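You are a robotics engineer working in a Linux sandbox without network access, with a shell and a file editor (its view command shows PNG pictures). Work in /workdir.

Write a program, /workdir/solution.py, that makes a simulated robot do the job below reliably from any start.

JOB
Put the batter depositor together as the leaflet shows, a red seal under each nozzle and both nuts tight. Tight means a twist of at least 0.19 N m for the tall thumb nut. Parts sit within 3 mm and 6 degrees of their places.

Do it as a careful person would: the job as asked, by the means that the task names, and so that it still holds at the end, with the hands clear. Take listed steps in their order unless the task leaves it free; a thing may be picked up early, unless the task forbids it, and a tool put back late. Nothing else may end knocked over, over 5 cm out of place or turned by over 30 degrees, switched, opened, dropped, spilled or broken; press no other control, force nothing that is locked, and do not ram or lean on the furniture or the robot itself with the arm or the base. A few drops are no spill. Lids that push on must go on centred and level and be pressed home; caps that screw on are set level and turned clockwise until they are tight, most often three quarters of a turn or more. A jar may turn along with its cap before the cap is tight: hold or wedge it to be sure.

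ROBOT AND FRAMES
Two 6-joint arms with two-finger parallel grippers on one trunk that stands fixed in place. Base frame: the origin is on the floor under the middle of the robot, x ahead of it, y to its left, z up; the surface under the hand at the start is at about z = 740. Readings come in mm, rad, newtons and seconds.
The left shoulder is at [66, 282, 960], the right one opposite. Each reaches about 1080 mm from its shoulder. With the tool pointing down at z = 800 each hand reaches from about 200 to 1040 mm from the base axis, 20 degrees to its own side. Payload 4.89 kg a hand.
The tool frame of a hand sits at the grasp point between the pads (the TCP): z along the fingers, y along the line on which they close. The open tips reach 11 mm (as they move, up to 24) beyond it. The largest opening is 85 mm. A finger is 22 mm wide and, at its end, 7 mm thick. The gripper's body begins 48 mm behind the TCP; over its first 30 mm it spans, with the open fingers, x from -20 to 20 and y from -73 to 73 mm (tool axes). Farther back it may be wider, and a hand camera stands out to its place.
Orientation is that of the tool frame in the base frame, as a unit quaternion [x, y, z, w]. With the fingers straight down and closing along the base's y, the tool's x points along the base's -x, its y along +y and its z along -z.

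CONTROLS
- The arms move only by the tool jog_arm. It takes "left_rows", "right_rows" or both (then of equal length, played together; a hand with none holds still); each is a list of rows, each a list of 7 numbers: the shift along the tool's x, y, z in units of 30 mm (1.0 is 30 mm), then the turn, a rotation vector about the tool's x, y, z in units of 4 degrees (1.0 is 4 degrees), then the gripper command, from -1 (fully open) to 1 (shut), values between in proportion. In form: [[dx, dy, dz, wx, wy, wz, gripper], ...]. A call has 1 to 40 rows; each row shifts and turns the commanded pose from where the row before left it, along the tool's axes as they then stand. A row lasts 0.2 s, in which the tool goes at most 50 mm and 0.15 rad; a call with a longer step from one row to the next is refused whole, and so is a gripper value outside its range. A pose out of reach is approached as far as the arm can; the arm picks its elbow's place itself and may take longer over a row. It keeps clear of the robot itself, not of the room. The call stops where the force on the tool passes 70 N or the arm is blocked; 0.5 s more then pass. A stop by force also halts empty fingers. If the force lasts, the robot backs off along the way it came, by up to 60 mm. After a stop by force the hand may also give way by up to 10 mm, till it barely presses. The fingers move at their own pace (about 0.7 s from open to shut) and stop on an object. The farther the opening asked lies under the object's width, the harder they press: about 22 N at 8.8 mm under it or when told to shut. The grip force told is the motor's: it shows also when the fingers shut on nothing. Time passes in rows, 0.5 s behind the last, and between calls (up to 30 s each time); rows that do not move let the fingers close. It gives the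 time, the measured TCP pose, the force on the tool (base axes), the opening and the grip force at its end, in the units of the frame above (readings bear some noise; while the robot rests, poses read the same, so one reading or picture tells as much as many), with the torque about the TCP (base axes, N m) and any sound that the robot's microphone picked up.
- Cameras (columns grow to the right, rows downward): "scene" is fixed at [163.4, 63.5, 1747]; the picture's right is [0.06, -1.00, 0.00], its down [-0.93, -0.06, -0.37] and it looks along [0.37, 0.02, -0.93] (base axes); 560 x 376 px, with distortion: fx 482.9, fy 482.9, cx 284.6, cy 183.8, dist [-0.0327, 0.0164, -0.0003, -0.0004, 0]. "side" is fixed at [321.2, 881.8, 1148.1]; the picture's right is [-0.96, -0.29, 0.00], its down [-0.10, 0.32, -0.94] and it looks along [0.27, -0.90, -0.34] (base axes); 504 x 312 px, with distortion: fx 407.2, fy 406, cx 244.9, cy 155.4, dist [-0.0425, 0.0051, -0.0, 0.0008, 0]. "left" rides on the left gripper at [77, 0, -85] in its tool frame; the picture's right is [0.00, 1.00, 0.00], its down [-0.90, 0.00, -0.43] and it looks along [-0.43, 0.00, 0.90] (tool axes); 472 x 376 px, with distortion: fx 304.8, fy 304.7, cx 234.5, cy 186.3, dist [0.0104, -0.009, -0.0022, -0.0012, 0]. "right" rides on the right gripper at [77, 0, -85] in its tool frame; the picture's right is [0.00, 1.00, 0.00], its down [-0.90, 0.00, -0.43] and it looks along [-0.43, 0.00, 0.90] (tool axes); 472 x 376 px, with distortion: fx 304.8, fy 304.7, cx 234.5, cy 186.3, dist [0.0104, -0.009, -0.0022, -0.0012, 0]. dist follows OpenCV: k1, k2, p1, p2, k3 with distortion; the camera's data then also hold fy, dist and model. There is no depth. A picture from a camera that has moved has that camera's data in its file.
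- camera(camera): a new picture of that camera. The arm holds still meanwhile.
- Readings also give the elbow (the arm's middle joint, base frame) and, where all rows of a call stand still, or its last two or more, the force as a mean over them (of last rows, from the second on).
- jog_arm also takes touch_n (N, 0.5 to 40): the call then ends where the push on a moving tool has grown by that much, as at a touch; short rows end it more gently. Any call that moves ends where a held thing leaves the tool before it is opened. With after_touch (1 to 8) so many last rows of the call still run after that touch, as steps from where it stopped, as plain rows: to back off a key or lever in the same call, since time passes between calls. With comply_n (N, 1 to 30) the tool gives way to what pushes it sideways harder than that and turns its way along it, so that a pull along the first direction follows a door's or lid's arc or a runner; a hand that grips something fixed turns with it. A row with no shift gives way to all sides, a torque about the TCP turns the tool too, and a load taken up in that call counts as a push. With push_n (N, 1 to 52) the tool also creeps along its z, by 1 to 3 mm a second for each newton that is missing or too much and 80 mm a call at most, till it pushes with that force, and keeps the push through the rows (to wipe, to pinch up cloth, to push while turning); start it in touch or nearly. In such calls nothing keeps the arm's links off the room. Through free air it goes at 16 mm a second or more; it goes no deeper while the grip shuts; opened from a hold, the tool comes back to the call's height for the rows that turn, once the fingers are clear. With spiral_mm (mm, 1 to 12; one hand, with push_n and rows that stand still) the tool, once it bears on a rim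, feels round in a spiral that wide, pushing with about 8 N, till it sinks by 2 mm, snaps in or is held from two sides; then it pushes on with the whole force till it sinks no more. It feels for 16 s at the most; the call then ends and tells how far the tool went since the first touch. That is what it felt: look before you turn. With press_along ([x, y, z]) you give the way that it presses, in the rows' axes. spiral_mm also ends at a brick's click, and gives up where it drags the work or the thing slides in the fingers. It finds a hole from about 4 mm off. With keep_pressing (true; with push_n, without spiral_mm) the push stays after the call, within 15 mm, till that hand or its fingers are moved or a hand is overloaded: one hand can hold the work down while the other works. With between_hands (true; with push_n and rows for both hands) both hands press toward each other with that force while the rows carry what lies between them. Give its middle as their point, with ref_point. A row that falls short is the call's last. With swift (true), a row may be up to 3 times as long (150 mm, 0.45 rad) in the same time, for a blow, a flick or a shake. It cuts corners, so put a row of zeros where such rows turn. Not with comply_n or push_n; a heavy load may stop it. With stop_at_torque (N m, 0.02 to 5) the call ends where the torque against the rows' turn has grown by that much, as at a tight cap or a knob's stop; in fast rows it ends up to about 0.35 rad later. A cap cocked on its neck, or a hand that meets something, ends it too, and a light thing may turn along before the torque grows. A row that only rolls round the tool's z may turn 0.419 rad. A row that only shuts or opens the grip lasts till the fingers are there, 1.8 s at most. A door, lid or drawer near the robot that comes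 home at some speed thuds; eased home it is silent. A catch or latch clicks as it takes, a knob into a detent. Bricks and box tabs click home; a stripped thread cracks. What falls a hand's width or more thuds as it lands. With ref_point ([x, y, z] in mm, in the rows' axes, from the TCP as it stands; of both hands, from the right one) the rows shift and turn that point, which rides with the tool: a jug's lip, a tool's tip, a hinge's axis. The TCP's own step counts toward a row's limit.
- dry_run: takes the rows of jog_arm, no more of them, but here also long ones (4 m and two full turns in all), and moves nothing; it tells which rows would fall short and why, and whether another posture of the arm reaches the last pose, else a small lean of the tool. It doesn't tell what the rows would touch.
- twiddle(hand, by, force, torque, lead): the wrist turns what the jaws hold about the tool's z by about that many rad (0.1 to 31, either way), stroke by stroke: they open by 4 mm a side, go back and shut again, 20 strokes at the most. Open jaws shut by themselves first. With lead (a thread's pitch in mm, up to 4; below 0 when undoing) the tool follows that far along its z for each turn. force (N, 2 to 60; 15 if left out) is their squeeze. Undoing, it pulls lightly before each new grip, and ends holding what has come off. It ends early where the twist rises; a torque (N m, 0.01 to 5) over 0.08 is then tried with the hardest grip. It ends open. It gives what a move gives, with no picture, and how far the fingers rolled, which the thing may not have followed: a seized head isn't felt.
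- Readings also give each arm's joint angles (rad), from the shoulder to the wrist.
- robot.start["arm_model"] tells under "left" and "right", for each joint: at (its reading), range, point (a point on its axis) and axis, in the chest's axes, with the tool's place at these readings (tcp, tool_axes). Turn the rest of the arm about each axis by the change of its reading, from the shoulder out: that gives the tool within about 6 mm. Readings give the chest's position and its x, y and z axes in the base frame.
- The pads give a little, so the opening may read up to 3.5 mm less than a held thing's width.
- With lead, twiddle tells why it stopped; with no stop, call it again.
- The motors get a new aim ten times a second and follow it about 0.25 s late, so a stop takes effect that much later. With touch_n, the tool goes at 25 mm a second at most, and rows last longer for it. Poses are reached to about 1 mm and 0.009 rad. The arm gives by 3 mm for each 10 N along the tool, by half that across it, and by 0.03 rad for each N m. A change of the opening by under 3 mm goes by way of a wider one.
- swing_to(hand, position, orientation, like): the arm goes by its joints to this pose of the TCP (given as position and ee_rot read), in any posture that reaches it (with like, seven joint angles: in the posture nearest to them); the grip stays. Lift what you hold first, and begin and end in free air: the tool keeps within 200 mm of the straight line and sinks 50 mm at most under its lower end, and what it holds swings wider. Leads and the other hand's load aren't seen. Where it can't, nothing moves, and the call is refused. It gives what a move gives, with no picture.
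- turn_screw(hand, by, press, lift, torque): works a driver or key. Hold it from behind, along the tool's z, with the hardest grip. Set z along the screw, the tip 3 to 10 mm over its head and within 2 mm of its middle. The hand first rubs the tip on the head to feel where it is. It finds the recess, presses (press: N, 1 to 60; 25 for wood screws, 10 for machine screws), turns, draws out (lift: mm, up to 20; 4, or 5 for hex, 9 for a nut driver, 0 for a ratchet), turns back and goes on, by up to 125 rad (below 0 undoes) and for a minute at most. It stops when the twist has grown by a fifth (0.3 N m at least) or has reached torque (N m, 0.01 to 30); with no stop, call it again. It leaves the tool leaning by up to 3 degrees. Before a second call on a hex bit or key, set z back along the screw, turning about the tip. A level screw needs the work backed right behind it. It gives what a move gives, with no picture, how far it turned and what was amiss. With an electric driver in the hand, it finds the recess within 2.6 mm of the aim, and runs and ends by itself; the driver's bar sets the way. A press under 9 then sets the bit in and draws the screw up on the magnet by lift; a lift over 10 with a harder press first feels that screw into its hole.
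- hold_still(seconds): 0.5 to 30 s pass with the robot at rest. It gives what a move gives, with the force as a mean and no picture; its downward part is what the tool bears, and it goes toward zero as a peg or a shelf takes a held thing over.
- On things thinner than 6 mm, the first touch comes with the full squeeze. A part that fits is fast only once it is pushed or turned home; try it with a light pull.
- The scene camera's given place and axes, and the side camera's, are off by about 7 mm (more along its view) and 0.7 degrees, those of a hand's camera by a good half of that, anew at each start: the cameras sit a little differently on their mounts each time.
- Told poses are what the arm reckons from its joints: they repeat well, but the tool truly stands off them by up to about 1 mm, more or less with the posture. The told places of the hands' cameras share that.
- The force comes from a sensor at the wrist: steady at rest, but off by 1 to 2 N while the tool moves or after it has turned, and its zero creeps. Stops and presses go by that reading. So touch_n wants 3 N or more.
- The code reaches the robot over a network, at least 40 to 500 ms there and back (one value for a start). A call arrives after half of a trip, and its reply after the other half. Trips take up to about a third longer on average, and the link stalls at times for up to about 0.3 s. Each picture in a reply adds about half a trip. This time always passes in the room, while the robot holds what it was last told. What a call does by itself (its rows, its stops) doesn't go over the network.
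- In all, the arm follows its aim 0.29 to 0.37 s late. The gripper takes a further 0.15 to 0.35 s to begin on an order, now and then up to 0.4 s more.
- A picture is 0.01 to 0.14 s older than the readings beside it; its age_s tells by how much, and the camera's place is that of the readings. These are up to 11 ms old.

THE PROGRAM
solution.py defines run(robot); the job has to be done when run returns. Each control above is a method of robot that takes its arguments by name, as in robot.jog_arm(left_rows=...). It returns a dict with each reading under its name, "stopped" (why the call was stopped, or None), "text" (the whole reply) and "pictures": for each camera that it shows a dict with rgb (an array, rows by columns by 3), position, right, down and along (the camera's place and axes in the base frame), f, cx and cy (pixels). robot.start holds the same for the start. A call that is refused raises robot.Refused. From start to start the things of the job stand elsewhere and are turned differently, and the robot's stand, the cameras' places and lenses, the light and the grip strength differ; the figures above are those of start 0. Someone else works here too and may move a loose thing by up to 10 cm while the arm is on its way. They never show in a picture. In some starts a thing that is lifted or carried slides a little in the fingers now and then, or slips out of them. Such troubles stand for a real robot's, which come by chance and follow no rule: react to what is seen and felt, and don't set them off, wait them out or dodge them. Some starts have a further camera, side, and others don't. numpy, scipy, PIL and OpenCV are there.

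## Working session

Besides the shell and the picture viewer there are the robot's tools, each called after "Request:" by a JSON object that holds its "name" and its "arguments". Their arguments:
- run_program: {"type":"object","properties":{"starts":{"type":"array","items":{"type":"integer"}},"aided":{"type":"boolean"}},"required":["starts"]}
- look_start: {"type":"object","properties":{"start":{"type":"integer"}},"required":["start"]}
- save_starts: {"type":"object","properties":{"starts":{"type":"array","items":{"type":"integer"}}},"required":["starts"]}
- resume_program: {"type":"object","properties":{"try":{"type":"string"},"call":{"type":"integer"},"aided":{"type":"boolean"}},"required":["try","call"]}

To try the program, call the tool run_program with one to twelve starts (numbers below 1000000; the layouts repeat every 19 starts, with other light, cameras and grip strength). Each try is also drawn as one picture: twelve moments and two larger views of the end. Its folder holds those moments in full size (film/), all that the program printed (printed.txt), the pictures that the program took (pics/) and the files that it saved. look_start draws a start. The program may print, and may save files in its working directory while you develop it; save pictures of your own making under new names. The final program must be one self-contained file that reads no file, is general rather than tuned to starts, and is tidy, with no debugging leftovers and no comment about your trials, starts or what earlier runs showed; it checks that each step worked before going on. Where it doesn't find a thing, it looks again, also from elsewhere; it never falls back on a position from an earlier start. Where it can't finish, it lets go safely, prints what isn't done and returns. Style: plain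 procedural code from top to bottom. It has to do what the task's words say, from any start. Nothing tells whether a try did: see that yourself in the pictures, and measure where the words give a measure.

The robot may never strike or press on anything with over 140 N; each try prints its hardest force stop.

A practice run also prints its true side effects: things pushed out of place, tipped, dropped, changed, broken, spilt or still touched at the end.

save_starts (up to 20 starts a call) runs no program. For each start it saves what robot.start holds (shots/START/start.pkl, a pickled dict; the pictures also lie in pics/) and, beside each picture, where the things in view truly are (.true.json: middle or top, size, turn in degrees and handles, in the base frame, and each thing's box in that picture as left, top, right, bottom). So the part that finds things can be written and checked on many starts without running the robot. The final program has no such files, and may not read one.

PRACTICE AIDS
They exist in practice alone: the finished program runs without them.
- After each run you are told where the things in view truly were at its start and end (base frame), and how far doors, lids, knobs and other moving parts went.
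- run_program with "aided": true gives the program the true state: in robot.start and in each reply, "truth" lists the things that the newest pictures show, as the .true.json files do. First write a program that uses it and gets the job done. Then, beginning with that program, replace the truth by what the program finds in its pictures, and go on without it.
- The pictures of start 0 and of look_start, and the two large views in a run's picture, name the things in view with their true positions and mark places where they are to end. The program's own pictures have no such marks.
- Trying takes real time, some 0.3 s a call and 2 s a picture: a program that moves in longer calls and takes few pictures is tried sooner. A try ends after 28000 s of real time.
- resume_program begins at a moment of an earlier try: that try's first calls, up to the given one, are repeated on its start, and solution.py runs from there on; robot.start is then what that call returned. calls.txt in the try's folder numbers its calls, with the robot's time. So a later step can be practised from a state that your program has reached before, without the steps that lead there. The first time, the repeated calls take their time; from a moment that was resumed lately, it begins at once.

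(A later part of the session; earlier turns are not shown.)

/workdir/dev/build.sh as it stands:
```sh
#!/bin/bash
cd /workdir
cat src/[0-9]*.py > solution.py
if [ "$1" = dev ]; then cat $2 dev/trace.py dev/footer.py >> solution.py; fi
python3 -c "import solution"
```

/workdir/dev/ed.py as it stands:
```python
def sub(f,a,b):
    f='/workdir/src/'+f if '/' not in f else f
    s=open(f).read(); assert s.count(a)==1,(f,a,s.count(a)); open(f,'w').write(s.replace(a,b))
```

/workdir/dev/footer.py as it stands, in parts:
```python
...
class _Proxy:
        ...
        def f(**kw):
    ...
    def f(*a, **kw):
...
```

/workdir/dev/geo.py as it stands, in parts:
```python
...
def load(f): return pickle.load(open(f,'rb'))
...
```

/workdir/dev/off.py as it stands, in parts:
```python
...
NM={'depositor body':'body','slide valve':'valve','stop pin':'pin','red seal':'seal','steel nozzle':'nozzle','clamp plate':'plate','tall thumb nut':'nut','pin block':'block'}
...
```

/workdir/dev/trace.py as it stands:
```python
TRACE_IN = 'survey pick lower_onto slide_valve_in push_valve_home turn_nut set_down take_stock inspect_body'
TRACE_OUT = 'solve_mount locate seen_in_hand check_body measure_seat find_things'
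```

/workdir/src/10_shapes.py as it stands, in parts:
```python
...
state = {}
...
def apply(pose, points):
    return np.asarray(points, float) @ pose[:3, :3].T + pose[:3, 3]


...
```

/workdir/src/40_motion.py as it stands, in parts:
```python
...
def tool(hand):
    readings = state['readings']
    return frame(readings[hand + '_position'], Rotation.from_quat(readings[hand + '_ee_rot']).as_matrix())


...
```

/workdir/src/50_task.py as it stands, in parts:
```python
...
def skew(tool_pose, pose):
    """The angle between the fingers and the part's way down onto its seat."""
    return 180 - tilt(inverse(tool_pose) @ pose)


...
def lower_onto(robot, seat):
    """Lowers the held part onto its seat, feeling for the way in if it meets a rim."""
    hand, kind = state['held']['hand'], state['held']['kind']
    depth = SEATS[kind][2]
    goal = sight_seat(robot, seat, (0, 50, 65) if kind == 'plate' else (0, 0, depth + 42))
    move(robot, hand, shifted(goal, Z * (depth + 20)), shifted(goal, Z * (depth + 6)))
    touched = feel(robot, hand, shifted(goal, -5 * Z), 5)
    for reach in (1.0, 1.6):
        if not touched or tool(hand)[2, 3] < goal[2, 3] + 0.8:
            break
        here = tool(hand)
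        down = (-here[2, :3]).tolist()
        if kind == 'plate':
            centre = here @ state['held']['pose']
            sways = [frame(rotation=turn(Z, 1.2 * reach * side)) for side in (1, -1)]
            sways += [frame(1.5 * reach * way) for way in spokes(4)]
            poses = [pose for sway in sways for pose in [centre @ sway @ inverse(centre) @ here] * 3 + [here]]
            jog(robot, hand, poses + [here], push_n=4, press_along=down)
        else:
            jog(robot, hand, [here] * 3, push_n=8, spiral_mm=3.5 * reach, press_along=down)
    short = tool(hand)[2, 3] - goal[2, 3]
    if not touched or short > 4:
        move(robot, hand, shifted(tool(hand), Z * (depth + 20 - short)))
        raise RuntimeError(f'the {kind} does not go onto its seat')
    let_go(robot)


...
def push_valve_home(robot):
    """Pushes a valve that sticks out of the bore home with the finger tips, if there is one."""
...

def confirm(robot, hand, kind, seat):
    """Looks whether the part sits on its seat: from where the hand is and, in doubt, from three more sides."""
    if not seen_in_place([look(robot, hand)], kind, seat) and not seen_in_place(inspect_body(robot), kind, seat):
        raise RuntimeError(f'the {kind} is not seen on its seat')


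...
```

Request:
{"name": "run_program", "arguments": {"starts": [1,9,12,15], "aided": true}}

```text
start 1: the program ran to its end; ended at 1108 s after 311 calls; force stops 0; side effects: none; picture: runs/015_start1/film.png
truly, at the start (base frame, mm): depositor body middle [607.0, 24.0, 793.0], turned 93.0 degrees; slide valve middle [495.0, -136.0, 754.0], turned -90.0 degrees; stop pin middle [732.0, -76.0, 757.0], turned 151.0 degrees; red seal middle [709.0, 51.0, 744.0], turned -1.0 degrees; steel nozzle middle [444.0, -121.0, 759.0], turned -145.0 degrees; red seal middle [623.0, 256.0, 744.0], turned -47.0 degrees; steel nozzle middle [404.0, -197.0, 759.0], turned 23.0 degrees; red seal middle [818.0, 299.0, 744.0], turned 155.0 degrees; steel nozzle middle [643.0, -193.0, 759.0], turned -39.0 degrees; red seal middle [496.0, 254.0, 744.0], turned 14.0 degrees; steel nozzle middle [632.0, -329.0, 759.0], turned -90.0 degrees; clamp plate middle [373.0, 99.0, 744.0], turned -172.0 degrees; tall thumb nut middle [701.0, -14.0, 754.0], turned -9.0 degrees; tall thumb nut middle [649.0, -283.0, 754.0], turned 7.0 degrees; pin block middle [730.0, 245.0, 751.0], turned -90.0 degrees; bronze bush middle [695.0, -485.0, 760.0], turned -90.0 degrees
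truly, at the end (base frame, mm): depositor body middle [606.0, 24.0, 793.0], turned 93.0 degrees; slide valve middle [606.0, 23.0, 804.0], turned -87.0 degrees; stop pin middle [599.0, 161.0, 801.0], turned -175.0 degrees; red seal middle [603.0, 87.0, 816.0], turned -42.0 degrees; steel nozzle middle [607.0, 3.0, 839.0], turned -112.0 degrees; red seal middle [609.0, -39.0, 816.0], turned -73.0 degrees; steel nozzle middle [605.0, 45.0, 839.0], turned 57.0 degrees; red seal middle [605.0, 45.0, 816.0], turned 130.0 degrees; steel nozzle middle [609.0, -39.0, 839.0], turned -21.0 degrees; red seal middle [607.0, 3.0, 816.0], turned -11.0 degrees; steel nozzle middle [603.0, 87.0, 839.0], turned -57.0 degrees; clamp plate middle [607.0, 24.0, 828.0], turned 93.0 degrees; tall thumb nut middle [601.0, 134.0, 846.0], turned -74.0 degrees; tall thumb nut middle [611.0, -86.0, 846.0], turned -35.0 degrees; grinding cone middle [525.0, -510.0, 751.0], turned -90.0 degrees; flour drawer middle [542.0, -606.0, 760.0], turned -84.0 degrees
Trouble: the seal is not where it was.
The last look does not confirm the pin at +137 mm.
The depositor is put together and both nuts are tight.

start 9: the program ran to its end; ended at 1130 s after 322 calls; force stops 0; side effects: none; picture: runs/015_start9/film.png
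truly, at the start (base frame, mm): depositor body middle [715.0, -100.0, 793.0], turned -90.0 degrees; slide valve middle [474.0, -370.0, 754.0], turned -46.0 degrees; stop pin middle [554.0, 109.0, 757.0], turned -30.0 degrees; red seal middle [726.0, 64.0, 744.0], turned 72.0 degrees; steel nozzle middle [776.0, -273.0, 759.0], turned 80.0 degrees; red seal middle [814.0, 34.0, 744.0], turned -7.0 degrees; steel nozzle middle [750.0, -442.0, 759.0], turned -110.0 degrees; red seal middle [846.0, 187.0, 744.0], turned -115.0 degrees; steel nozzle middle [614.0, -43.0, 759.0], turned -96.0 degrees; red seal middle [734.0, 131.0, 744.0], turned 12.0 degrees; steel nozzle middle [970.0, -436.0, 759.0], turned -7.0 degrees; clamp plate middle [635.0, 173.0, 744.0], turned 105.0 degrees; tall thumb nut middle [724.0, -275.0, 754.0], turned -147.0 degrees; tall thumb nut middle [836.0, -89.0, 754.0], turned 116.0 degrees; pin block middle [830.0, 95.0, 751.0], turned -90.0 degrees; grinding cone middle [625.0, -660.0, 751.0], turned -90.0 degrees
truly, at the end (base frame, mm): depositor body middle [714.0, -100.0, 793.0], turned -90.0 degrees; slide valve middle [715.0, -103.0, 804.0], turned -90.0 degrees; stop pin middle [713.0, 35.0, 801.0], turned -59.0 degrees; red seal middle [714.0, -37.0, 816.0], turned 87.0 degrees; steel nozzle middle [715.0, -79.0, 839.0], turned 169.0 degrees; red seal middle [714.0, -79.0, 816.0], turned 22.0 degrees; steel nozzle middle [714.0, -37.0, 839.0], turned -79.0 degrees; red seal middle [715.0, -121.0, 816.0], turned -138.0 degrees; steel nozzle middle [715.0, -121.0, 839.0], turned -141.0 degrees; red seal middle [715.0, -163.0, 816.0], turned -16.0 degrees; steel nozzle middle [715.0, -163.0, 839.0], turned 22.0 degrees; clamp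 plate middle [715.0, -101.0, 828.0], turned 90.0 degrees; tall thumb nut middle [714.0, 10.0, 846.0], turned -144.0 degrees; tall thumb nut middle [715.0, -210.0, 846.0], turned 86.0 degrees; grinding cone middle [625.0, -660.0, 751.0], turned -90.0 degrees
Trouble: the fingers missed the seal.
The last look does not confirm the pin at +137 mm.
The depositor is put together and both nuts are tight.

start 12: the program ran to its end; ended at 1059 s after 310 calls; force stops 0; side effects: none; picture: runs/015_start12/film.png
truly, at the start (base frame, mm): depositor body middle [782.0, -43.0, 793.0], turned -90.0 degrees; slide valve middle [664.0, -258.0, 754.0], turned -86.0 degrees; stop pin middle [890.0, 48.0, 757.0], turned -167.0 degrees; red seal middle [996.0, 167.0, 744.0], turned -6.0 degrees; steel nozzle middle [884.0, -424.0, 759.0], turned 87.0 degrees; red seal middle [766.0, 228.0, 744.0], turned -26.0 degrees; steel nozzle middle [459.0, -139.0, 759.0], turned -32.0 degrees; red seal middle [895.0, 210.0, 744.0], turned -77.0 degrees; steel nozzle middle [867.0, -349.0, 759.0], turned -87.0 degrees; red seal middle [545.0, 232.0, 744.0], turned -119.0 degrees; steel nozzle middle [730.0, -220.0, 759.0], turned 109.0 degrees; clamp plate middle [623.0, 56.0, 744.0], turned 68.0 degrees; tall thumb nut middle [877.0, -129.0, 754.0], turned -136.0 degrees; tall thumb nut middle [808.0, -248.0, 754.0], turned 56.0 degrees; vanilla ganache disc middle [785.0, 542.0, 748.0], turned -90.0 degrees; pin block middle [880.0, 145.0, 751.0], turned -90.0 degrees
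truly, at the end (base frame, mm): depositor body middle [782.0, -43.0, 793.0], turned -90.0 degrees; slide valve middle [782.0, -44.0, 804.0], turned -90.0 degrees; stop pin middle [783.0, 95.0, 801.0], turned 163.0 degrees; steel nozzle middle [782.0, -22.0, 839.0], turned 117.0 degrees; red seal middle [782.0, -64.0, 816.0], turned -54.0 degrees; steel nozzle middle [782.0, -106.0, 839.0], turned -2.0 degrees; steel nozzle middle [782.0, -64.0, 839.0], turned -57.0 degrees; red seal middle [782.0, -106.0, 816.0], turned -88.0 degrees; steel nozzle middle [782.0, 20.0, 839.0], turned 135.0 degrees; clamp plate middle [782.0, -44.0, 828.0], turned 90.0 degrees; tall thumb nut middle [782.0, 67.0, 846.0], turned 141.0 degrees; tall thumb nut middle [782.0, -153.0, 846.0], turned 20.0 degrees; grinding cone middle [675.0, -610.0, 751.0], turned -90.0 degrees
Trouble: the nozzle is not where it was.
The last look does not confirm the pin at +137 mm.
The depositor is put together and both nuts are tight.

start 15: the program ran to its end; ended at 948 s after 267 calls; force stops 0; side effects: none; picture: runs/015_start15/film.png
truly, at the start (base frame, mm): depositor body middle [615.0, -150.0, 793.0], turned -90.0 degrees; slide valve middle [544.0, -383.0, 754.0], turned 173.0 degrees; stop pin middle [563.0, 152.0, 757.0], turned 75.0 degrees; red seal middle [506.0, -197.0, 744.0], turned -133.0 degrees; steel nozzle middle [416.0, -263.0, 759.0], turned 115.0 degrees; red seal middle [690.0, 160.0, 744.0], turned 169.0 degrees; steel nozzle middle [717.0, -179.0, 759.0], turned -34.0 degrees; red seal middle [874.0, 72.0, 744.0], turned 73.0 degrees; steel nozzle middle [768.0, -498.0, 759.0], turned -154.0 degrees; red seal middle [424.0, 164.0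, 744.0], turned -65.0 degrees; steel nozzle middle [630.0, -513.0, 759.0], turned -159.0 degrees; clamp plate middle [434.0, 21.0, 744.0], turned 135.0 degrees; tall thumb nut middle [476.0, -252.0, 754.0], turned 159.0 degrees; tall thumb nut middle [704.0, -461.0, 754.0], turned 119.0 degrees; pin block middle [730.0, 45.0, 751.0], turned -90.0 degrees; vanilla ganache disc middle [635.0, 442.0, 748.0], turned -90.0 degrees
truly, at the end (base frame, mm): depositor body middle [615.0, -150.0, 793.0], turned -90.0 degrees; slide valve middle [615.0, -151.0, 804.0], turned -90.0 degrees; stop pin middle [615.0, -12.0, 801.0], turned 45.0 degrees; red seal middle [614.0, -87.0, 816.0], turned -103.0 degrees; steel nozzle middle [615.0, -171.0, 839.0], turned 144.0 degrees; red seal middle [615.0, -213.0, 816.0], turned 138.0 degrees; steel nozzle middle [615.0, -213.0, 839.0], turned 11.0 degrees; steel nozzle middle [615.0, -87.0, 839.0], turned -124.0 degrees; red seal middle [615.0, -171.0, 816.0], turned -96.0 degrees; steel nozzle middle [615.0, -129.0, 839.0], turned -128.0 degrees; clamp plate middle [614.0, -149.0, 828.0], turned 90.0 degrees; tall thumb nut middle [615.0, -40.0, 846.0], turned 150.0 degrees; tall thumb nut middle [615.0, -260.0, 846.0], turned 104.0 degrees; grinding cone middle [525.0, -710.0, 751.0], turned -90.0 degrees; vanilla ganache disc middle [635.0, 442.0, 748.0], turned -90.0 degrees; grinding ring middle [605.0, -700.0, 755.0], turned -90.0 degrees
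The last look does not confirm the pin at +137 mm.
The depositor is put together and both nuts are tight.
```

```bash
cd /workdir && cp -r src src_v2 && grep -v ' ~ ' runs/015_start9/log.txt | cut -c1-260 | head -150
```

```text
#0 > take_stock  valve
 #1 + hold_still r 0 {'seconds': 1.0} <601.4 -401.3 1078.1 y0.2 z(-0.1 -0.1)v> F [0.2, -0.2, 0.2] T [0.03, 0.03, -0.01] w 85.1 0.1 t 1.6 
 #1 > survey 
  #44 solve_mount left [v12 v13 v14 v15 v16 v17 v18 v19] <710.9 -102.2 740.0 y89.7 z(0.0 0.0)> -> [0.30 <714.6 -100.0 739.1 y89.8 z(0.0 0.0)>]
  #61 solve_mount right [v20 v21 v22 v23 v24 v25 v26 v27] <714.6 -100.0 739.1 y89.8 z(0.0 0.0)> -> [0.28 <714.6 -98.9 738.9 y90.2 z(0.0 0.0)>]
  #61 find_things [v0 v1 v2 v3 v4 v5 v6 v7 v8 v9 v10 v11] -> [leaflet<881.0 -149.0 742.0 y0.1 z(-55.0 -0.1)> plate<634.0 173.5 740.0 y105.1 z(0.0 0.0)> valve<473.3 -368.0 740.0 y133.9 z(0.0 0.0)> block<828.7 94.9 740.0 y-0.0 z(0.0 0.0)> seal<812.2 33.9 740.0 y
#61 > pick  valve <0.0 0.0 50.0 y0.0 z(0.0 0.0)>
 #63 locate v28 valve <473.3 -368.0 740.0 y133.9 z(0.0 0.0)> -> [<473.1 -368.5 740.0 y133.9 z(0.0 0.0)> 1.00]
 #65 +  r 9 {'touch_n': 6} <493.6 -390.6 765.3 y133.9 z(-0.1 0.2)v> F [0.0, 0.0, 0.1] T [-0.02, 0.0, 0.0] w 27.9 0.0 t 137.9 
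#66 > slide_valve_in  <0.0 0.0 50.0 y0.0 z(0.0 0.0)>
 #68 TRUTH slide valve [666.0, -161.0, 884.0] -90.00 tilt 0
 #68 seen_in_hand v29 -> <-30.0 -0.0 25.5 y0.0 z(-0.2 -0.0)v>
 #68 check_body [v29] -> True
 #71 +  r 9 {'touch_n': 4} <716.1 -390.2 814.3 y90.2 z(-0.1 0.1)v> F [-1.4, -0.8, -0.4] T [0.12, 0.04, 0.24] w 14.1 42.1 t 152.8 
 #72 +  r 28 {'touch_n': 7} <715.3 -250.5 815.0 y90.0 z(-0.1 -0.1)v> F [-4.5, -0.2, 0.6] T [-0.24, 0.0, 0.04] w 14.1 41.7 t 159.2 
#74 > push_valve_home 
 #76 TRUTH slide valve [715.0, -222.0, 804.0] -90.00 tilt 0
 #78 +  r 26 {'touch_n': 8} <715.6 -267.6 814.5 y90.0 z(0.2 -0.3)v> F [0.3, -0.2, 0.4] T [-0.01, 0.04, 0.01] w 3.6 0.1 t 175.7 
 #79 +  r 2 {'touch_n': 4} <714.7 -264.0 814.3 y90.0 z(-0.1 0.4)v> F [0.0, -0.9, 0.1] T [-0.03, -0.01, 0.01] w 3.6 0.2 t 177.1 stopped in row 2 (right hand): TOUCH
#81 TRUTH slide valve [715.0, -101.0, 804.0] -90.00 tilt 0
#81 measure_seat [v31] valve <0.0 0.0 50.0 y0.0 z(0.0 0.0)> -> [0.66 1.57]
#81 > pick  pin <137.0 0.0 44.0 y0.0 z(0.0 0.0)>
 #84 locate v32 pin <552.1 109.9 740.0 y0.2 z(0.0 0.0)> -> [<553.1 109.7 740.0 y0.7 z(0.0 0.0)> 0.97]
 #86 +  l 9 {'touch_n': 6} <552.6 109.9 783.2 y-59.7 z(0.1 0.4)v> F [-0.1, 0.1, 0.6] T [-0.02, -0.03, 0.0] w 30.4 0.0 t 194.7 
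#87 > lower_onto  <137.0 0.0 44.0 y-119.6 z(0.0 0.0)>
 #89 TRUTH stop pin [715.0, 38.0, 861.0] -60.00 tilt 0
 #89 seen_in_hand v33 -> <-0.6 -0.0 43.3 y-60.4 z(0.3 0.0)v>
 #89 locate v33 pin hole <714.0 38.1 800.9 y90.2 z(0.0 0.0)> -> [<714.5 37.3 800.9 y89.8 z(0.0 0.0)> 0.99]
 #91 +  l 11 {'touch_n': 5} <714.1 38.0 827.3 y-89.8 z(-0.0 0.3)v> F [0.2, 0.0, 0.9] T [0.0, 0.05, 0.0] w 15.6 42.0 t 206.0 stopped in row 11 (left hand): TOUCH
 #92 +  l 3 {'push_n': 8, 'spiral_mm': 3.5} <715.0 34.8 827.4 y-89.8 z(0.2 0.5)v> F [-0.1, 0.4, -0.2] T [-0.06, -0.01, 0.0] w 15.6 41.5 t 212.8 the left tool went since the first touch: [0.9, -3.3, 0.2] | stopped in row 3 (left hand): it sank and bears again, 
 #93 +  l 3 {'push_n': 8, 'spiral_mm': 5.6000000000000005} <713.0 35.2 827.4 y-89.7 z(1.3 0.7)v> F [2.1, -0.1, 0.7] T [0.0, 0.08, -0.01] w 15.6 42.3 t 219.8 the left tool went since the first touch: [-2.3, 0.4, 0.2] | stopped in row 3 (left hand): it sank and 
#96 TRUTH slide valve [715.0, -103.0, 804.0] -90.00 tilt 0
#96 TRUTH stop pin [714.0, 35.0, 801.0] -59.00 tilt 0
#96 measure_seat [v34] pin <137.0 0.0 44.0 y0.0 z(0.0 0.0)> -> [0.43 1.28]
#96 > pick  seal <-63.0 0.0 72.0 y0.0 z(0.0 0.0)>
 #98 locate v35 seal <732.8 131.4 740.0 y0.0 z(0.0 0.0)> -> [<733.7 131.6 740.0 y0.0 z(0.0 0.0)> 0.99]
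 #100 +  l 9 {'touch_n': 6} <733.5 131.7 765.0 y-59.7 z(0.0 0.3)v> F [0.1, 0.5, -0.1] T [-0.07, 0.01, 0.0] w 44.5 0.1 t 234.0 
#101 > lower_onto  <-63.0 0.0 72.0 y-120.3 z(0.0 0.0)>
 #103 TRUTH red seal [714.0, -162.0, 873.0] -17.00 tilt 1
 #103 seen_in_hand v36 -> <-0.3 -0.0 25.0 y-59.7 z(0.2 0.0)v>
 #103 check_body [v36] -> True
 #105 +  l 10 {'touch_n': 5} <715.6 -162.7 850.6 y-89.8 z(-0.5 0.2)v> F [0.4, 0.1, -0.3] T [0.0, 0.08, -0.01] w 29.3 41.6 t 244.7 stopped in row 6 (left hand): TOUCH
 #106 +  l 3 {'push_n': 8, 'spiral_mm': 3.5} <714.7 -162.9 836.2 y-89.8 z(0.0 0.0)v> F [0.0, 0.2, -0.1] T [0.07, 0.0, 0.02] w 29.3 41.8 t 248.5 the left tool went since the first touch: [-0.8, 0.0, -14.2] | stopped in row 3 (left hand): it sank and bears again
#109 TRUTH red seal [715.0, -163.0, 816.0] -16.00 tilt 0
#109 measure_seat [v37] seal <-63.0 0.0 72.0 y0.0 z(0.0 0.0)> -> [0.89 0.35]
#109 > pick  seal <-21.0 0.0 72.0 y0.0 z(0.0 0.0)>
 #111 locate v38 seal <844.9 187.2 740.0 y0.0 z(0.0 0.0)> -> [<845.4 187.7 740.0 y0.0 z(0.0 0.0)> 0.99]
 #113 +  l 8 {'touch_n': 6} <844.9 187.7 765.4 y-60.3 z(-0.4 -0.0)v> F [-0.1, -0.1, -0.1] T [0.02, 0.0, -0.01] w 44.1 0.1 t 261.7 
 #115 ! pick RuntimeError('the fingers missed the seal')
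#115 > take_stock  seal
 #116 + hold_still r 0 {'seconds': 1.0} <380.6 -501.3 1069.1 y0.3 z(0.2 -0.1)v> F [1.7, 6.3, -1.1] T [-0.84, 0.22, 0.02] w 60.4 0.1 t 267.0 
 #116 > survey 
  #119 TRUTH red seal [897.0, 264.0, 744.0] -110.00 tilt 0
  #143 find_things [v39 v40 v41 v42 v43 v44 v45 v46 v47 v48 v49 v50] -> [leaflet<881.6 -149.5 742.0 y0.0 z(-55.0 -0.0)> plate<633.9 173.5 740.0 y105.1 z(0.0 0.0)> block<828.7 95.1 740.0 y0.1 z(0.0 0.0)> seal<812.1 34.2 740.0 y0.0 z(0.0 0.0)> seal<896.4 263.7 7
 #143 > inspect_body 
  #149 check_body [v51 v52 v53] -> True
 #149 < inspect_body [v51 v52 v53]
 #149 measure_seat [v51 v52 v53] seal <-63.0 0.0 72.0 y0.0 z(0.0 0.0)> -> [0.79 0.46]
 #149 measure_seat [v51 v52 v53] seal <-21.0 0.0 72.0 y0.0 z(0.0 0.0)> -> [0.23 0.51]
 #149 measure_seat [v51 v52 v53] seal <21.0 0.0 72.0 y0.0 z(0.0 0.0)> -> [0.28 0.57]
 #149 measure_seat [v51 v52 v53] seal <63.0 0.0 72.0 y0.0 z(0.0 0.0)> -> [0.22 0.65]
#149 > pick  seal <-21.0 0.0 72.0 y0.0 z(0.0 0.0)>
 #152 TRUTH ganache tray [802.0, 525.0, 744.0] -90.00 tilt 0
 #152 locate v54 seal <896.4 263.7 740.0 y0.0 z(0.0 0.0)> -> [<896.7 264.6 740.0 y0.0 z(0.0 0.0)> 0.99]
 #154 +  l 9 {'touch_n': 6} <895.8 264.3 764.0 y-59.7 z(-0.6 -0.3)v> F [0.1, 0.0, -0.1] T [0.01, 0.03, 0.0] w 44.1 0.1 t 352.7 
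#155 > lower_onto  <-21.0 0.0 72.0 y-120.3 z(0.0 0.0)>
 #157 TRUTH red seal [715.0, -120.0, 871.0] -138.00 tilt 0
 #157 seen_in_hand v55 -> <-0.2 0.0 24.2 y-59.7 z(-0.0 -0.0)v>
 #157 check_body [v55] -> True
 #159 +  l 10 {'touch_n': 5} <714.7 -121.2 835.5 y-90.3 z(-0.2 0.2)v> F [-0.7, 0.1, 0.2] T [0.01, -0.03, 0.01] w 29.3 41.3 t 365.3 stopped in row 10 (left hand): TOUCH
#162 TRUTH red seal [715.0, -121.0, 816.0] -138.00 tilt 0
#162 measure_seat [v56] seal <-21.0 0.0 72.0 y0.0 z(0.0 0.0)> -> [0.87 0.17]
#162 > pick  seal <21.0 0.0 72.0 y0.0 z(0.0 0.0)>
 #164 locate v57 seal <812.1 34.2 740.0 y0.0 z(0.0 0.0)> -> [<813.5 33.8 740.0 y0.0 z(0.0 0.0)> 0.99]
 #166 +  l 9 {'touch_n': 6} <813.4 33.5 763.8 y-120.1 z(-0.1 0.2)v> F [-0.2, -0.2, 0.3] T [0.02, -0.05, 0.0] w 44.1 0.1 t 377.6 
#167 > lower_onto  <21.0 0.0 72.0 y-59.9 z(0.0 0.0)>
 #169 TRUTH red seal [716.0, -80.0, 874.0] 23.00 tilt 2
 #169 seen_in_hand v58 -> <0.3 0.0 23.8 y-120.1 z(0.1 -0.0)v>
 #169 check_body [v58] -> True
 #171 +  l 10 {'touch_n': 5} <714.6 -79.2 835.2 y-90.0 z(-0.1 -0.2)v> F [0.0, 0.5, 1.0] T [0.02, -0.02, 0.01] w 30.0 41.6 t 388.8 stopped in row 10 (left hand): TOUCH
#174 TRUTH red seal [715.0, -79.0, 816.0] 22.00 tilt 0
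#174 measure_seat [v59] seal <21.0 0.0 72.0 y0.0 z(0.0 0.0)> -> [0.89 0.14]
#174 > pick  seal <63.0 0.0 72.0 y0.0 z(0.0 0.0)>
 #176 locate v60 seal <724.6 64.6 740.0 y0.0 z(0.0 0.0)> -> [<726.1 64.5 740.0 y0.0 z(0.0 0.0)> 0.99]
 #178 +  l 8 {'touch_n': 6} <727.9 69.3 768.1 y-105.1 z(-6.0 -23.0)v> F [0.3, 0.2, -0.2] T [-0.03, 0.05, 0.0] w 44.1 0.1 t 400.7 
#179 > lower_onto  <63.0 0.0 72.0 y-75.0 z(0.0 0.0)>
 #181 TRUTH red seal [716.0, -38.0, 874.0] 87.00 tilt 1
 #181 seen_in_hand v61 -> <5.5 0.3 28.3 y-103.7 z(-24.5 -0.0)v>
 #181 check_body [v61] -> True
 #183 +  l 10 {'touch_n': 5} <714.5 -31.0 844.4 y-90.3 z(-0.1 -24.6)v> F [-0.6, -0.6, 0.1] T [0.01, 0.0, -0.01] w 30.0 41.3 t 410.5 stopped in row 8 (left hand): TOUCH
 #184 +  l 3 {'push_n': 8, 'spiral_mm': 3.5} <713.8 -30.4 839.0 y-90.8 z(1.4 -24.9)v> F [6.3, -9.4, 6.3] T [-0.22, -0.1, 0.06] w 30.0 41.7 t 428.5 the left tool went since the first touch: [-0.9, 0.4, -0.4]
#187 TRUTH red seal [715.0, -37.0, 816.0] 85.00 tilt 0
#187 measure_seat [v62] seal <63.0 0.0 72.0 y0.0 z(0.0 0.0)> -> [0.61 0.35]
#187 > pick  nozzle <63.0 0.0 80.0 y0.0 z(0.0 0.0)>
 #190 locate v63 nozzle <750.9 -440.8 740.0 y0.0 z(0.0 0.0)> -> [<750.2 -440.9 740.0 y0.0 z(0.0 0.0)> 0.94]
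 #192 +  r 9 {'touch_n': 6} <750.3 -441.3 768.9 y60.0 z(0.1 0.1)v> F [-0.1, -0.1, -0.1] T [0.03, -0.02, 0.01] w 37.2 0.1 t 448.6 
#193 > lower_onto  <63.0 0.0 80.0 y-60.0 z(0.0 0.0)>
 #195 TRUTH steel nozzle [715.0, -37.0, 888.0] -80.00 tilt 0
 #195 seen_in_hand v64 -> <-0.3 0.0 28.9 y60.0 z(-0.1 -0.0)v>
 #195 check_body [v64] -> True
 #197 +  r 7 {'touch_n': 5} <714.5 -36.3 849.0 y89.8 z(0.3 -0.0)v> F [0.1, 0.1, 0.6] T [0.03, 0.07, -0.01] w 23.2 42.6 t 460.0 stopped in row 7 (right hand): TOUCH
 #198 +  r 3 {'push_n': 8, 'spiral_mm': 3.5} <713.9 -36.9 848.8 y89.8 z(1.0 0.5)v> F [0.8, 0.7, 0.1] T [-0.04, 0.04, -0.02] w 23.2 41.4 t 465.7 the right tool went since the first touch: [-0.7, -0.7, 0.1] | stopped in row 3 (right hand): it sank and bears agai
 #199 +  r 3 {'push_n': 8, 'spiral_mm': 5.6000000000000005} <713.3 -36.2 848.3 y89.2 z(1.2 0.9)v> F [15.1, -1.5, 5.0] T [-0.05, -0.25, -0.01] w 23.2 41.8 t 483.1 the right tool went since the first touch: [-0.4, 0.6, -0.3]
#202 TRUTH steel nozzle [715.0, -37.0, 839.0] -78.00 tilt 0
#202 measure_seat [v65] nozzle <63.0 0.0 80.0 y0.0 z(0.0 0.0)> -> [0.74 0.30]
#202 > pick  nozzle <21.0 0.0 80.0 y0.0 z(0.0 0.0)>
 #204 locate v66 nozzle <775.2 -272.0 740.0 y-0.0 z(0.0 0.0)> -> [<775.4 -272.4 740.0 y-0.0 z(0.0 0.0)> 0.97]
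 #206 +  r 9 {'touch_n': 6} <775.1 -271.7 768.5 y-0.2 z(-0.2 0.1)v> F [-0.2, -0.4, 0.0] T [0.05, -0.03, -0.01] w 38.0 0.0 t 497.7 
#207 > lower_onto  <21.0 0.0 80.0 y0.2 z(0.0 0.0)>
 #209 TRUTH steel nozzle [715.0, -79.0, 888.0] 170.00 tilt 0
 #209 seen_in_hand v67 -> <-0.3 0.0 28.7 y-0.2 z(-0.2 -0.0)v>
 #209 check_body [v67] -> True
 #211 +  r 7 {'touch_n': 5} <714.7 -78.6 848.8 y90.2 z(0.2 0.1)v> F [-0.1, 0.3, 0.2] T [-0.04, -0.01, 0.0] w 23.2 41.7 t 509.2 stopped in row 7 (right hand): TOUCH
 #212 +  r 3 {'push_n': 8, 'spiral_mm': 3.5} <713.7 -79.0 848.8 y91.0 z(0.8 0.7)v> F [0.0, 1.1, -0.3] T [-0.03, -0.08, -0.01] w 23.2 41.5 t 514.9 the right tool went since the first touch: [-0.8, -0.4, 0.0] | stopped in row 3 (right hand): it sank and bears ag
 #213 +  r 3 {'push_n': 8, 'spiral_mm': 5.6000000000000005} <714.9 -78.3 848.3 y90.9 z(0.4 0.4)v> F [-1.1, -0.6, 0.8] T [0.03, -0.04, 0.0] w 23.2 41.7 t 520.0 the right tool went since the first touch: [0.8, 0.7, -0.1] | stopped in row 3 (right hand): it sank 
#216 TRUTH steel nozzle [715.0, -79.0, 839.0] 169.00 tilt 0
#216 measure_seat [v68] nozzle <21.0 0.0 80.0 y0.0 z(0.0 0.0)> -> [0.90 0.67]
#216 > pick  nozzle <-21.0 0.0 80.0 y0.0 z(0.0 0.0)>
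 #219 locate v69 nozzle <612.8 -42.1 740.0 y-0.0 z(0.0 0.0)> -> [<613.3 -42.5 740.0 y0.0 z(0.0 0.0)> 0.94]
 #221 +  l 9 {'touch_n': 6} <613.8 -43.0 769.3 y-44.8 z(0.3 0.4)v> F [0.0, 0.0, -0.5] T [0.02, 0.0, -0.01] w 37.6 0.0 t 539.1 
#222 > lower_onto  <-21.0 0.0 80.0 y-135.2 z(0.0 0.0)>
 #224 TRUTH steel nozzle [715.0, -121.0, 888.0] -141.00 tilt 1
 #224 seen_in_hand v70 -> <0.6 -0.0 28.5 y-44.8 z(0.1 0.0)v>
 #224 check_body [v70] -> True
 #226 +  l 7 {'touch_n': 5} <715.2 -121.5 848.0 y-90.2 z(-0.3 -0.2)v> F [-0.5, 0.1, 0.6] T [-0.02, -0.04, 0.01] w 23.2 42.4 t 549.0 stopped in row 7 (left hand): TOUCH
#229 TRUTH steel nozzle [715.0, -121.0, 839.0] -141.00 tilt 0
#229 measure_seat [v71] nozzle <-21.0 0.0 80.0 y0.0 z(0.0 0.0)> -> [0.54 0.86]
#229 > pick  nozzle <-63.0 0.0 80.0 y0.0 z(0.0 0.0)>
 #232 locate v72 nozzle <969.8 -434.5 740.0 y0.0 z(0.0 0.0)> -> [<969.9 -435.4 740.0 y0.0 z(0.0 0.0)> 0.96]
 #234 +  r 9 {'touch_n': 6} <968.2 -438.3 770.5 y60.0 z(3.9 6.9)v> F [0.1, -0.1, -0.2] T [0.02, 0.02, 0.01] w 37.2 0.0 t 567.6 
#235 > lower_onto  <-63.0 0.0 80.0 y-60.0 z(0.0 0.0)>
 #237 TRUTH steel nozzle [716.0, -163.0, 887.0] 23.00 tilt 0
 #237 seen_in_hand v73 -> <1.1 -0.3 32.9 y60.3 z(-9.3 0.0)v>
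 #237 check_body [v73] -> True
 #239 +  r 7 {'touch_n': 5} <714.2 -165.9 850.6 y90.0 z(0.2 9.2)v> F [0.6, 0.4, -0.1] T [0.0, 0.03, 0.02] w 23.6 41.7 t 579.0 stopped in row 7 (right hand): TOUCH
#242 TRUTH steel nozzle [715.0, -163.0, 839.0] 22.00 tilt 0
#242 measure_seat [v74] nozzle <-63.0 0.0 80.0 y0.0 z(0.0 0.0)> -> [0.77 0.70]
#242 > pick  plate <0.0 0.0 84.0 y0.0 z(0.0 0.0)>
 #245 locate v75 plate <633.9 173.5 740.0 y105.1 z(0.0 0.0)> -> [<634.4 173.2 740.0 y104.9 z(0.0 0.0)> 0.91]
 #247 +  l 8 {'touch_n': 6} <634.2 173.2 765.0 y-75.5 z(-0.1 -0.2)v> F [0.0, 0.0, 0.0] T [0.02, -0.01, 0.02] w 52.1 0.1 t 597.0 
#248 > lower_onto  <0.0 0.0 84.0 y0.0 z(0.0 0.0)>
 #250 TRUTH clamp plate [666.0, -100.0, 890.0] 91.00 tilt 0
 #250 seen_in_hand v76 -> <0.2 -0.0 25.2 y180.0 z(-0.3 0.0)v>
 #250 check_body [v76] -> True
 #252 +  l 18 {'touch_n': 5} <715.5 -100.8 853.3 y-90.2 z(-0.3 -0.3)v> F [-0.3, 0.2, -0.3] T [0.01, -0.03, -0.03] w 38.0 41.5 t 610.5 stopped in row 17 (left hand): TOUCH
 #253 +  l 25 {'push_n': 4} <715.4 -100.8 849.3 y-90.2 z(-0.1 -0.6)v> F [-0.8, 0.5, 2.3] T [-0.06, -0.02, -0.04] w 38.0 41.6 t 616.3 
 #254 +  l 25 {'push_n': 4} <715.4 -100.9 849.1 y-90.2 z(-0.2 -0.5)v> F [-0.6, 0.1, 2.2] T [0.02, -0.01, -0.03] w 38.0 41.7 t 622.1 
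#257 TRUTH clamp plate [716.0, -101.0, 828.0] 90.00 tilt 0
#257 measure_seat [v77] plate <0.0 0.0 84.0 y0.0 z(0.0 0.0)> -> [0.59 0.31]
#257 > pick  nut <-110.0 0.0 98.0 y0.0 z(0.0 0.0)>
```

View /workdir/runs/015_start9/film.png

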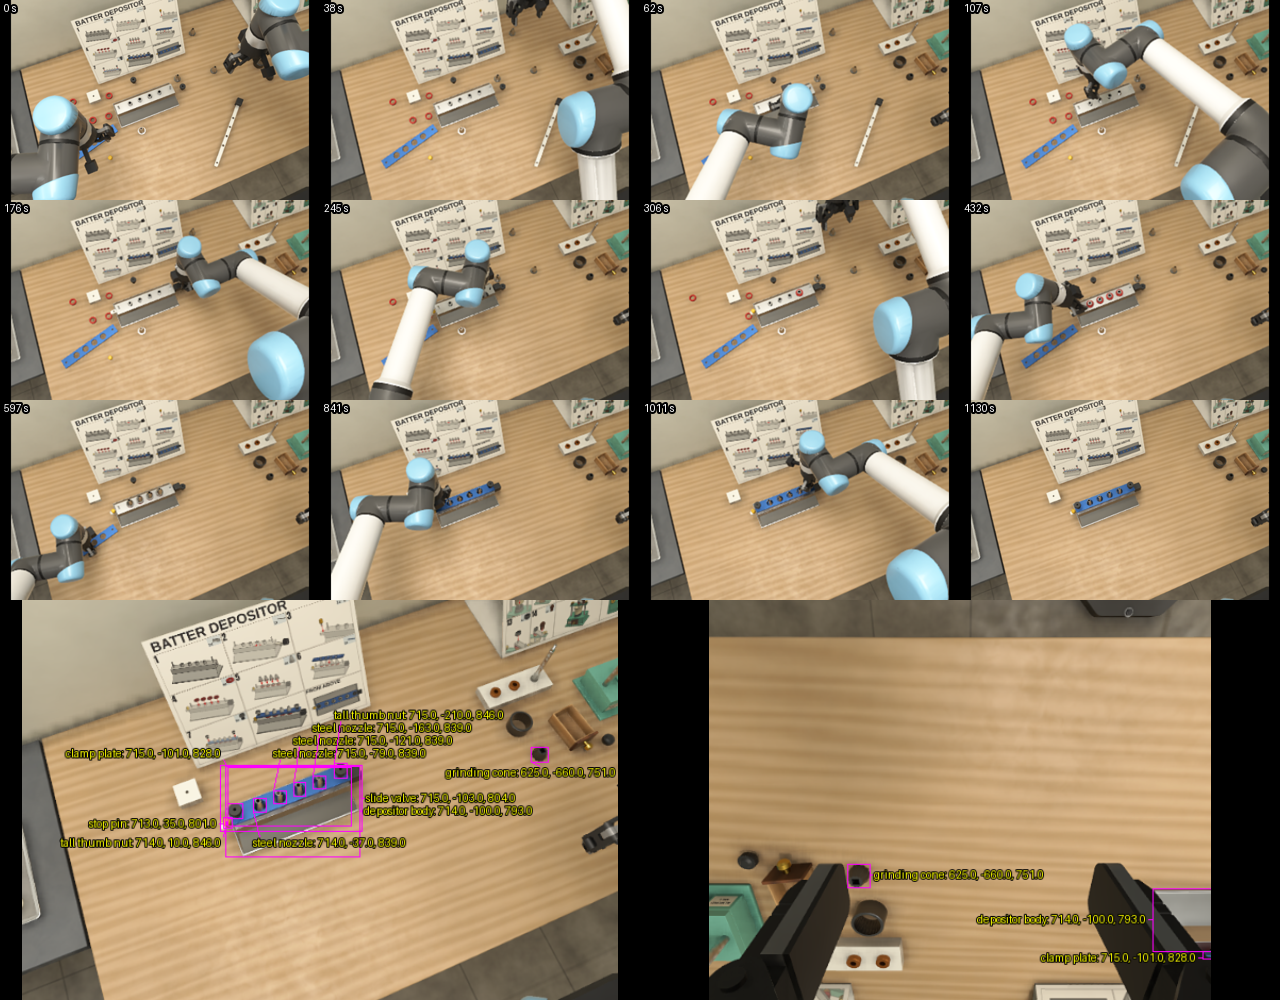

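```bash
cd /workdir/dev && cat > summ.py <<'E'
from off import *
import re
CZ={'seal':(0,0,4),'pin':(0,0,17.5),'nozzle':(0,0,19),'nut':(0,0,14),'plate':(0,0,4),'valve':(-1,0,14)}
for run in sys.argv[1:]:
  for d in sorted(glob.glob(f'/workdir/runs/{run}')):
    print('=====',d.split('/')[-1]); out=''; goal=None
    for l in open(d+'/log.txt'):
        m=re.search(r'#(\d+) seen_in_hand v(\d+) -> <(\S+) (\S+) (\S+) \S+ z\((\S+)',l)
        if m:
            D=load(f'{d}/v_{int(m[2]):03d}.pkl'); h=D['state']['held']; p=D['tool']@h['pose']; c=apply(p,CZ[h['kind']])
            T=[t for t in D['truth'] or [] if NM.get(t['name'])==h['kind']]
            out+=f"\n#{m[1]} v{m[2]} {h['kind']} {h['hand'][0]}"+(f" p{skew(np.eye(4),h['pose']):.0f}" if skew(np.eye(4),h['pose'])>3 else '')
            if T:
                t=min(T,key=lambda t:np.linalg.norm(t['centre']-c)); e=(t['centre']-c)@D['tool'][:3,:3]
                out+=' e(%.0f %.0f %.0f t%d)'%(*e,t['tilt'])
            ch=np.array([float(m[k]) for k in (3,4,5)])-h['pose'][:3,3]
            if np.abs(ch).max()>0.11: out+=' SEEN(%.1f %.1f %.1f a%s)'%(*ch,m[6])
        m=re.search(r'sight_seat.*-> <(\S+) (\S+) (\S+)',l)
        if m: goal=np.array([float(m[k]) for k in (1,2,3)])
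        if '> pick' in l or '> turn_nut' in l or '> push' in l or 'take_stock' in l: goal=None
        m=re.search(r"\+  \w \d+ (\{.*?\}) <(\S+) (\S+) (\S+)",l)
        if m and goal is not None and h['kind']!='valve':
            q=np.array([float(m[k]) for k in (2,3,4)])-goal
            out+=(' S%.1f(%.1f)'%(q[2],np.hypot(*q[:2])) if 'spiral' in m[1] else ' W%.1f'%q[2] if 'push' in m[1] else ' T%.1f'%q[2])
        m=re.search(r'measure_seat \[(.*?)\] (\w+) .*-> \[(\S+) (\S+)\]',l)
        if m: out+=f" {'m' if ' ' not in m[1] else m[2][:3]}[{m[3][1:]} {float(m[4]):.1f}]"
        if ' ! ' in l: out+='\n'+l.strip()[:110]
        if 'twiddle' in l and 'KEYS' not in l:
            out+=' tw'+('!' if 'rose to' in l else '')
        if '> turn_nut' in l: out+='\nturn'
    print(out)
E
python3 summ.py '015_*'; grep twiddle ../runs/015_start1/log.txt | cut -c1-330
```

```text
===== 015_start1

#68 v29 valve r e(1 1 -0 t1) m[.65 1.1]
#88 v33 pin r e(1 -0 -0 t1) m[.57 1.2]
#96 ! pick RuntimeError('the seal is not where it was') sea[.20 1.0] sea[.25 0.3] sea[.24 0.3] sea[.20 1.4]
#138 v52 seal l e(0 -0 -3 t1) SEEN(-1.2 -0.7 -2.3 a-0.4) m[.84 0.4]
#152 v55 seal l e(0 0 -1 t2) SEEN(-1.5 -0.5 0.6 a-0.6) m[.85 0.4]
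#165 v58 seal l e(0 -0 -2 t1) SEEN(-1.6 -0.6 -0.5 a-1.2) m[.87 0.1]
#178 v61 seal l e(-0 -0 -0 t1) SEEN(-1.7 -0.5 0.3 a-1.3) m[.84 0.2]
#192 v64 nozzle r e(1 1 0 t0) m[.79 0.3]
#204 v67 nozzle r e(0 -0 1 t1) m[.84 0.5]
#216 v70 nozzle r e(1 0 0 t0) m[.86 0.3]
#228 v73 nozzle r e(1 0 1 t0) m[.85 0.3]
#241 v76 plate l e(-0 -0 0 t0) SEEN(-0.9 -0.9 -0.0 a-0.0) m[.64 0.9]
#254 v79 nut r e(-0 0 -0 t1) SEEN(0.1 0.4 -2.0 a-0.1) m[.90 0.3]
#268 v82 nut r e(1 0 -0 t1) m[.92 0.4]
turn m[.75 0.4] tw tw tw
turn m[.88 0.3] tw tw tw! tw!
turn m[.74 0.3] tw! tw! val[.46 0.5] pin[.31 0.6] noz[.56 0.7] noz[.51 1.3] noz[.46 0.8] noz[.54 0.8] pla[.61 1.1] nut[.92 0.7] nut[.93 0.8]
===== 015_start12

#68 v29 valve r e(-1 -1 0 t0) m[.63 2.1]
#89 v33 pin l p8 e(1 -1 -0 t1) m[.73 1.6]
#102 v36 seal r e(-0 -1 -2 t2) m[.58 0.2]
#116 v39 seal l e(1 -0 -1 t0) m[.87 0.4]
#129 v42 seal l e(0 0 -1 t1) m[.87 0.4]
#142 v45 seal l p24 e(0 -0 -1 t2) m[.62 0.1]
#151 ! pick RuntimeError('the nozzle is not where it was') noz[.32 5.5] noz[.32 5.4] noz[.35 5.6] noz[.36 4.9]
#193 v64 nozzle r e(0 0 0 t0) m[.73 0.7]
#205 v67 nozzle r e(1 0 -0 t1) m[.80 0.4]
#217 v70 nozzle r e(-0 0 -0 t1) m[.83 0.2]
#229 v73 nozzle r e(1 0 -0 t0) m[.83 0.3]
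#242 v76 plate l e(-0 1 0 t0) m[.77 0.9]
#255 v79 nut r e(-0 -1 -0 t0) m[.77 0.3]
#267 v82 nut r e(-1 -0 -0 t0) m[.93 0.6]
turn m[.71 0.6] tw tw tw
turn m[.80 0.4] tw tw tw! tw!
turn m[.72 0.6] tw! tw! val[.51 1.1] pin[.28 0.6] noz[.52 0.5] noz[.59 0.5] noz[.56 0.7] noz[.56 0.5] pla[.60 0.9] nut[.92 0.4] nut[.92 0.3]
===== 015_start15

#68 v29 valve r e(1 -1 0 t0) m[.66 1.4]
#89 v33 pin l e(0 0 -1 t1) m[.75 2.1]
#101 v36 seal l e(-0 -0 0 t0) m[.91 0.4]
#114 v39 seal l e(-0 -0 -2 t3) m[.89 0.1]
#127 v42 seal l e(-1 -0 -2 t3) SEEN(-1.7 0.7 -0.4 a-0.2) m[.88 0.2]
#141 v45 seal r e(0 0 -1 t0) m[.84 0.2]
#153 v48 nozzle r e(1 -0 -0 t0) m[.71 0.8]
#165 v51 nozzle r e(1 0 1 t0) m[.86 1.1]
#177 v54 nozzle r e(1 0 0 t1) m[.84 0.8]
#189 v57 nozzle r e(1 0 0 t0) m[.86 0.6]
#202 v60 plate l e(1 0 -0 t0) m[.70 1.4]
#216 v63 nut r e(1 -0 0 t1) m[.91 0.4]
#229 v66 nut r e(0 -0 0 t0) m[.92 0.3]
turn m[.92 0.4] tw tw
turn m[.86 0.6] tw tw tw! tw!
turn m[.92 0.4] tw! tw! val[.53 0.8] pin[.35 0.2] noz[.53 0.3] noz[.56 0.4] noz[.57 0.4] noz[.55 0.4] pla[.63 1.1] nut[.91 0.3] nut[.95 0.4]
===== 015_start9

#68 v29 valve r e(1 -1 -0 t0) m[.66 1.6]
#89 v33 pin l e(0 1 -0 t0) m[.43 1.3]
#103 v36 seal l e(-0 1 -1 t1) m[.89 0.3]
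#115 ! pick RuntimeError('the fingers missed the seal') sea[.79 0.5] sea[.23 0.5] sea[.28 0.6] sea[.22 0.7]
#157 v55 seal l e(0 1 -0 t0) m[.87 0.2]
#169 v58 seal l e(-1 1 -1 t2) m[.89 0.1]
#181 v61 seal l p24 e(-1 1 -1 t1) SEEN(-1.5 0.3 0.5 a-24.5) m[.61 0.3]
#195 v64 nozzle r e(0 -0 -0 t0) m[.74 0.3]
#209 v67 nozzle r e(0 -1 0 t0) m[.90 0.7]
#224 v70 nozzle l e(-1 1 -0 t1) m[.54 0.9]
#237 v73 nozzle r p8 e(0 -0 0 t0) SEEN(-0.8 -0.3 2.4 a-9.3) m[.77 0.7]
#250 v76 plate l e(-0 1 -0 t0) m[.59 0.3]
#265 v79 nut r e(0 -0 -0 t0) m[.85 1.2]
#278 v82 nut r p24 e(-1 -1 -0 t0) m[.94 0.4]
turn m[.74 1.2] tw tw tw
turn m[.84 0.7] tw tw tw! tw!
turn m[.72 1.4] tw! tw! val[.50 0.9] pin[.29 2.0] noz[.52 0.2] noz[.54 0.5] noz[.52 0.5] noz[.53 0.6] pla[.63 1.1] nut[.94 0.6] nut[.94 0.9]
 #281 + twiddle l 0 {'by': 31, 'torque': 0.27, 'lead': 1.0} <601.7 133.7 872.7 y-166.7 z(0.3 0.7)v> F [-0.3, 0.7, 1.6] T [-0.1, -0.07, -0.06] w 38.4 0.1 t 738.8 fingers rolled: 17.104 | strokes: 6
 #282 + twiddle l 0 {'by': np.float64(17.453519189487718), 'torque': 0.27, 'lead': 1.0} <601.2 133.8 869.6 y-166.9 z(0.6 -0.0)v> F [-0.7, 0.5, 1.1] T [-0.08, -0.13, -0.06] w 38.1 0.0 t 802.2 fingers rolled: 15.708 | strokes: 6
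 #283 + twiddle l 0 {'by': np.float64(1.7455191894877344), 'torque': 0.27, 'lead': 1.0} <601.2 133.9 869.3 y-146.9 z(0.8 -0.4)v> F [-0.3, 0.1, 1.7] T [-0.02, -0.07, -0.05] w 38.1 0.1 t 824.6 fingers rolled: 1.745 | strokes: 2
 #291 + twiddle r 0 {'by': 31, 'torque': 0.27, 'lead': 1.0} <611.7 -85.3 873.4 y-127.4 z(-0.6 -0.2)v> F [4.1, 1.0, 6.4] T [-0.25, 0.69, 0.07] w 38.4 0.0 t 912.1 fingers rolled: 19.548 | strokes: 7
 #292 + twiddle r 0 {'by': np.float64(25.690934211693047), 'torque': 0.27, 'lead': 1.0} <611.8 -85.3 870.9 y-127.4 z(-0.2 0.7)v> F [4.2, 0.7, 6.4] T [-0.22, 0.72, 0.06] w 38.4 0.1 t 975.8 fingers rolled: 15.708 | strokes: 6
 #293 + twiddle r 0 {'by': np.float64(9.982934211693063), 'torque': 0.27, 'lead': 1.0} <611.6 -85.6 869.6 y10.3 z(-0.7 0.3)v> F [2.0, 0.1, 2.2] T [-0.05, 0.32, 0.01] w 38.4 0.2 t 1010.5 fingers rolled: 3.543 | strokes: 4 | stopped: the twist at the wrist rose to the torque asked for
 #294 + twiddle r 0 {'by': np.float64(6.439934211693045), 'torque': 0.27, 'lead': 1.0} <611.9 -85.6 869.5 y7.3 z(-0.6 0.1)v> F [2.0, -0.1, 2.8] T [-0.03, 0.31, 0.03] w 38.4 0.1 t 1023.2 fingers rolled: 0.017 | strokes: 2 | stopped: the twist at the wrist rose to the torque asked for
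 #302 + twiddle l 0 {'by': np.float64(10.681934211693068), 'torque': 0.27, 'lead': 1.0} <601.2 133.8 869.7 y-23.8 z(0.1 0.1)v> F [0.1, -2.2, -2.1] T [0.31, 0.08, 0.07] w 38.4 0.1 t 1077.4 fingers rolled: 2.862 | strokes: 4 | stopped: the twist at the wrist rose to the torque asked for
 #303 + twiddle l 0 {'by': np.float64(7.819934211693039), 'torque': 0.27, 'lead': 1.0} <601.3 133.8 869.7 y-28.4 z(0.1 -0.0)v> F [1.1, -2.0, -1.6] T [0.27, 0.21, 0.07] w 38.4 0.1 t 1089.9 fingers rolled: 0.0 | strokes: 2 | stopped: the twist at the wrist rose to the torque asked for
```

```bash
cd /workdir/dev && python3 - <<'E'
from ed import sub
sub('50_task.py',"tool(hand)[2, 3] < goal[2, 3] + 0.8:","tool(hand)[2, 3] < goal[2, 3] + (1.0 if kind == 'plate' else 2.5):")
sub('50_task.py',"""    confirm(robot, hand, kind, seat)
    state['fitted'][kind, x] = seat
""","""    confirm(robot, hand, kind, seat)
    state['fitted'][kind, x] = seat
    if kind == 'pin':
        push_valve_home(robot)
""")
sub('./trace.py',"solve_mount locate","solve_mount sight_seat locate")
E
cat > x5.py <<'E'


TRIES = 4
def run_nut_down(robot, x): state['done'].add(('run down', x))
def tighten_nut(robot, x): state['done'].add(('tight', x))
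E
cd .. && dev/build.sh dev dev/x5.py
```

```text
(no output)
```

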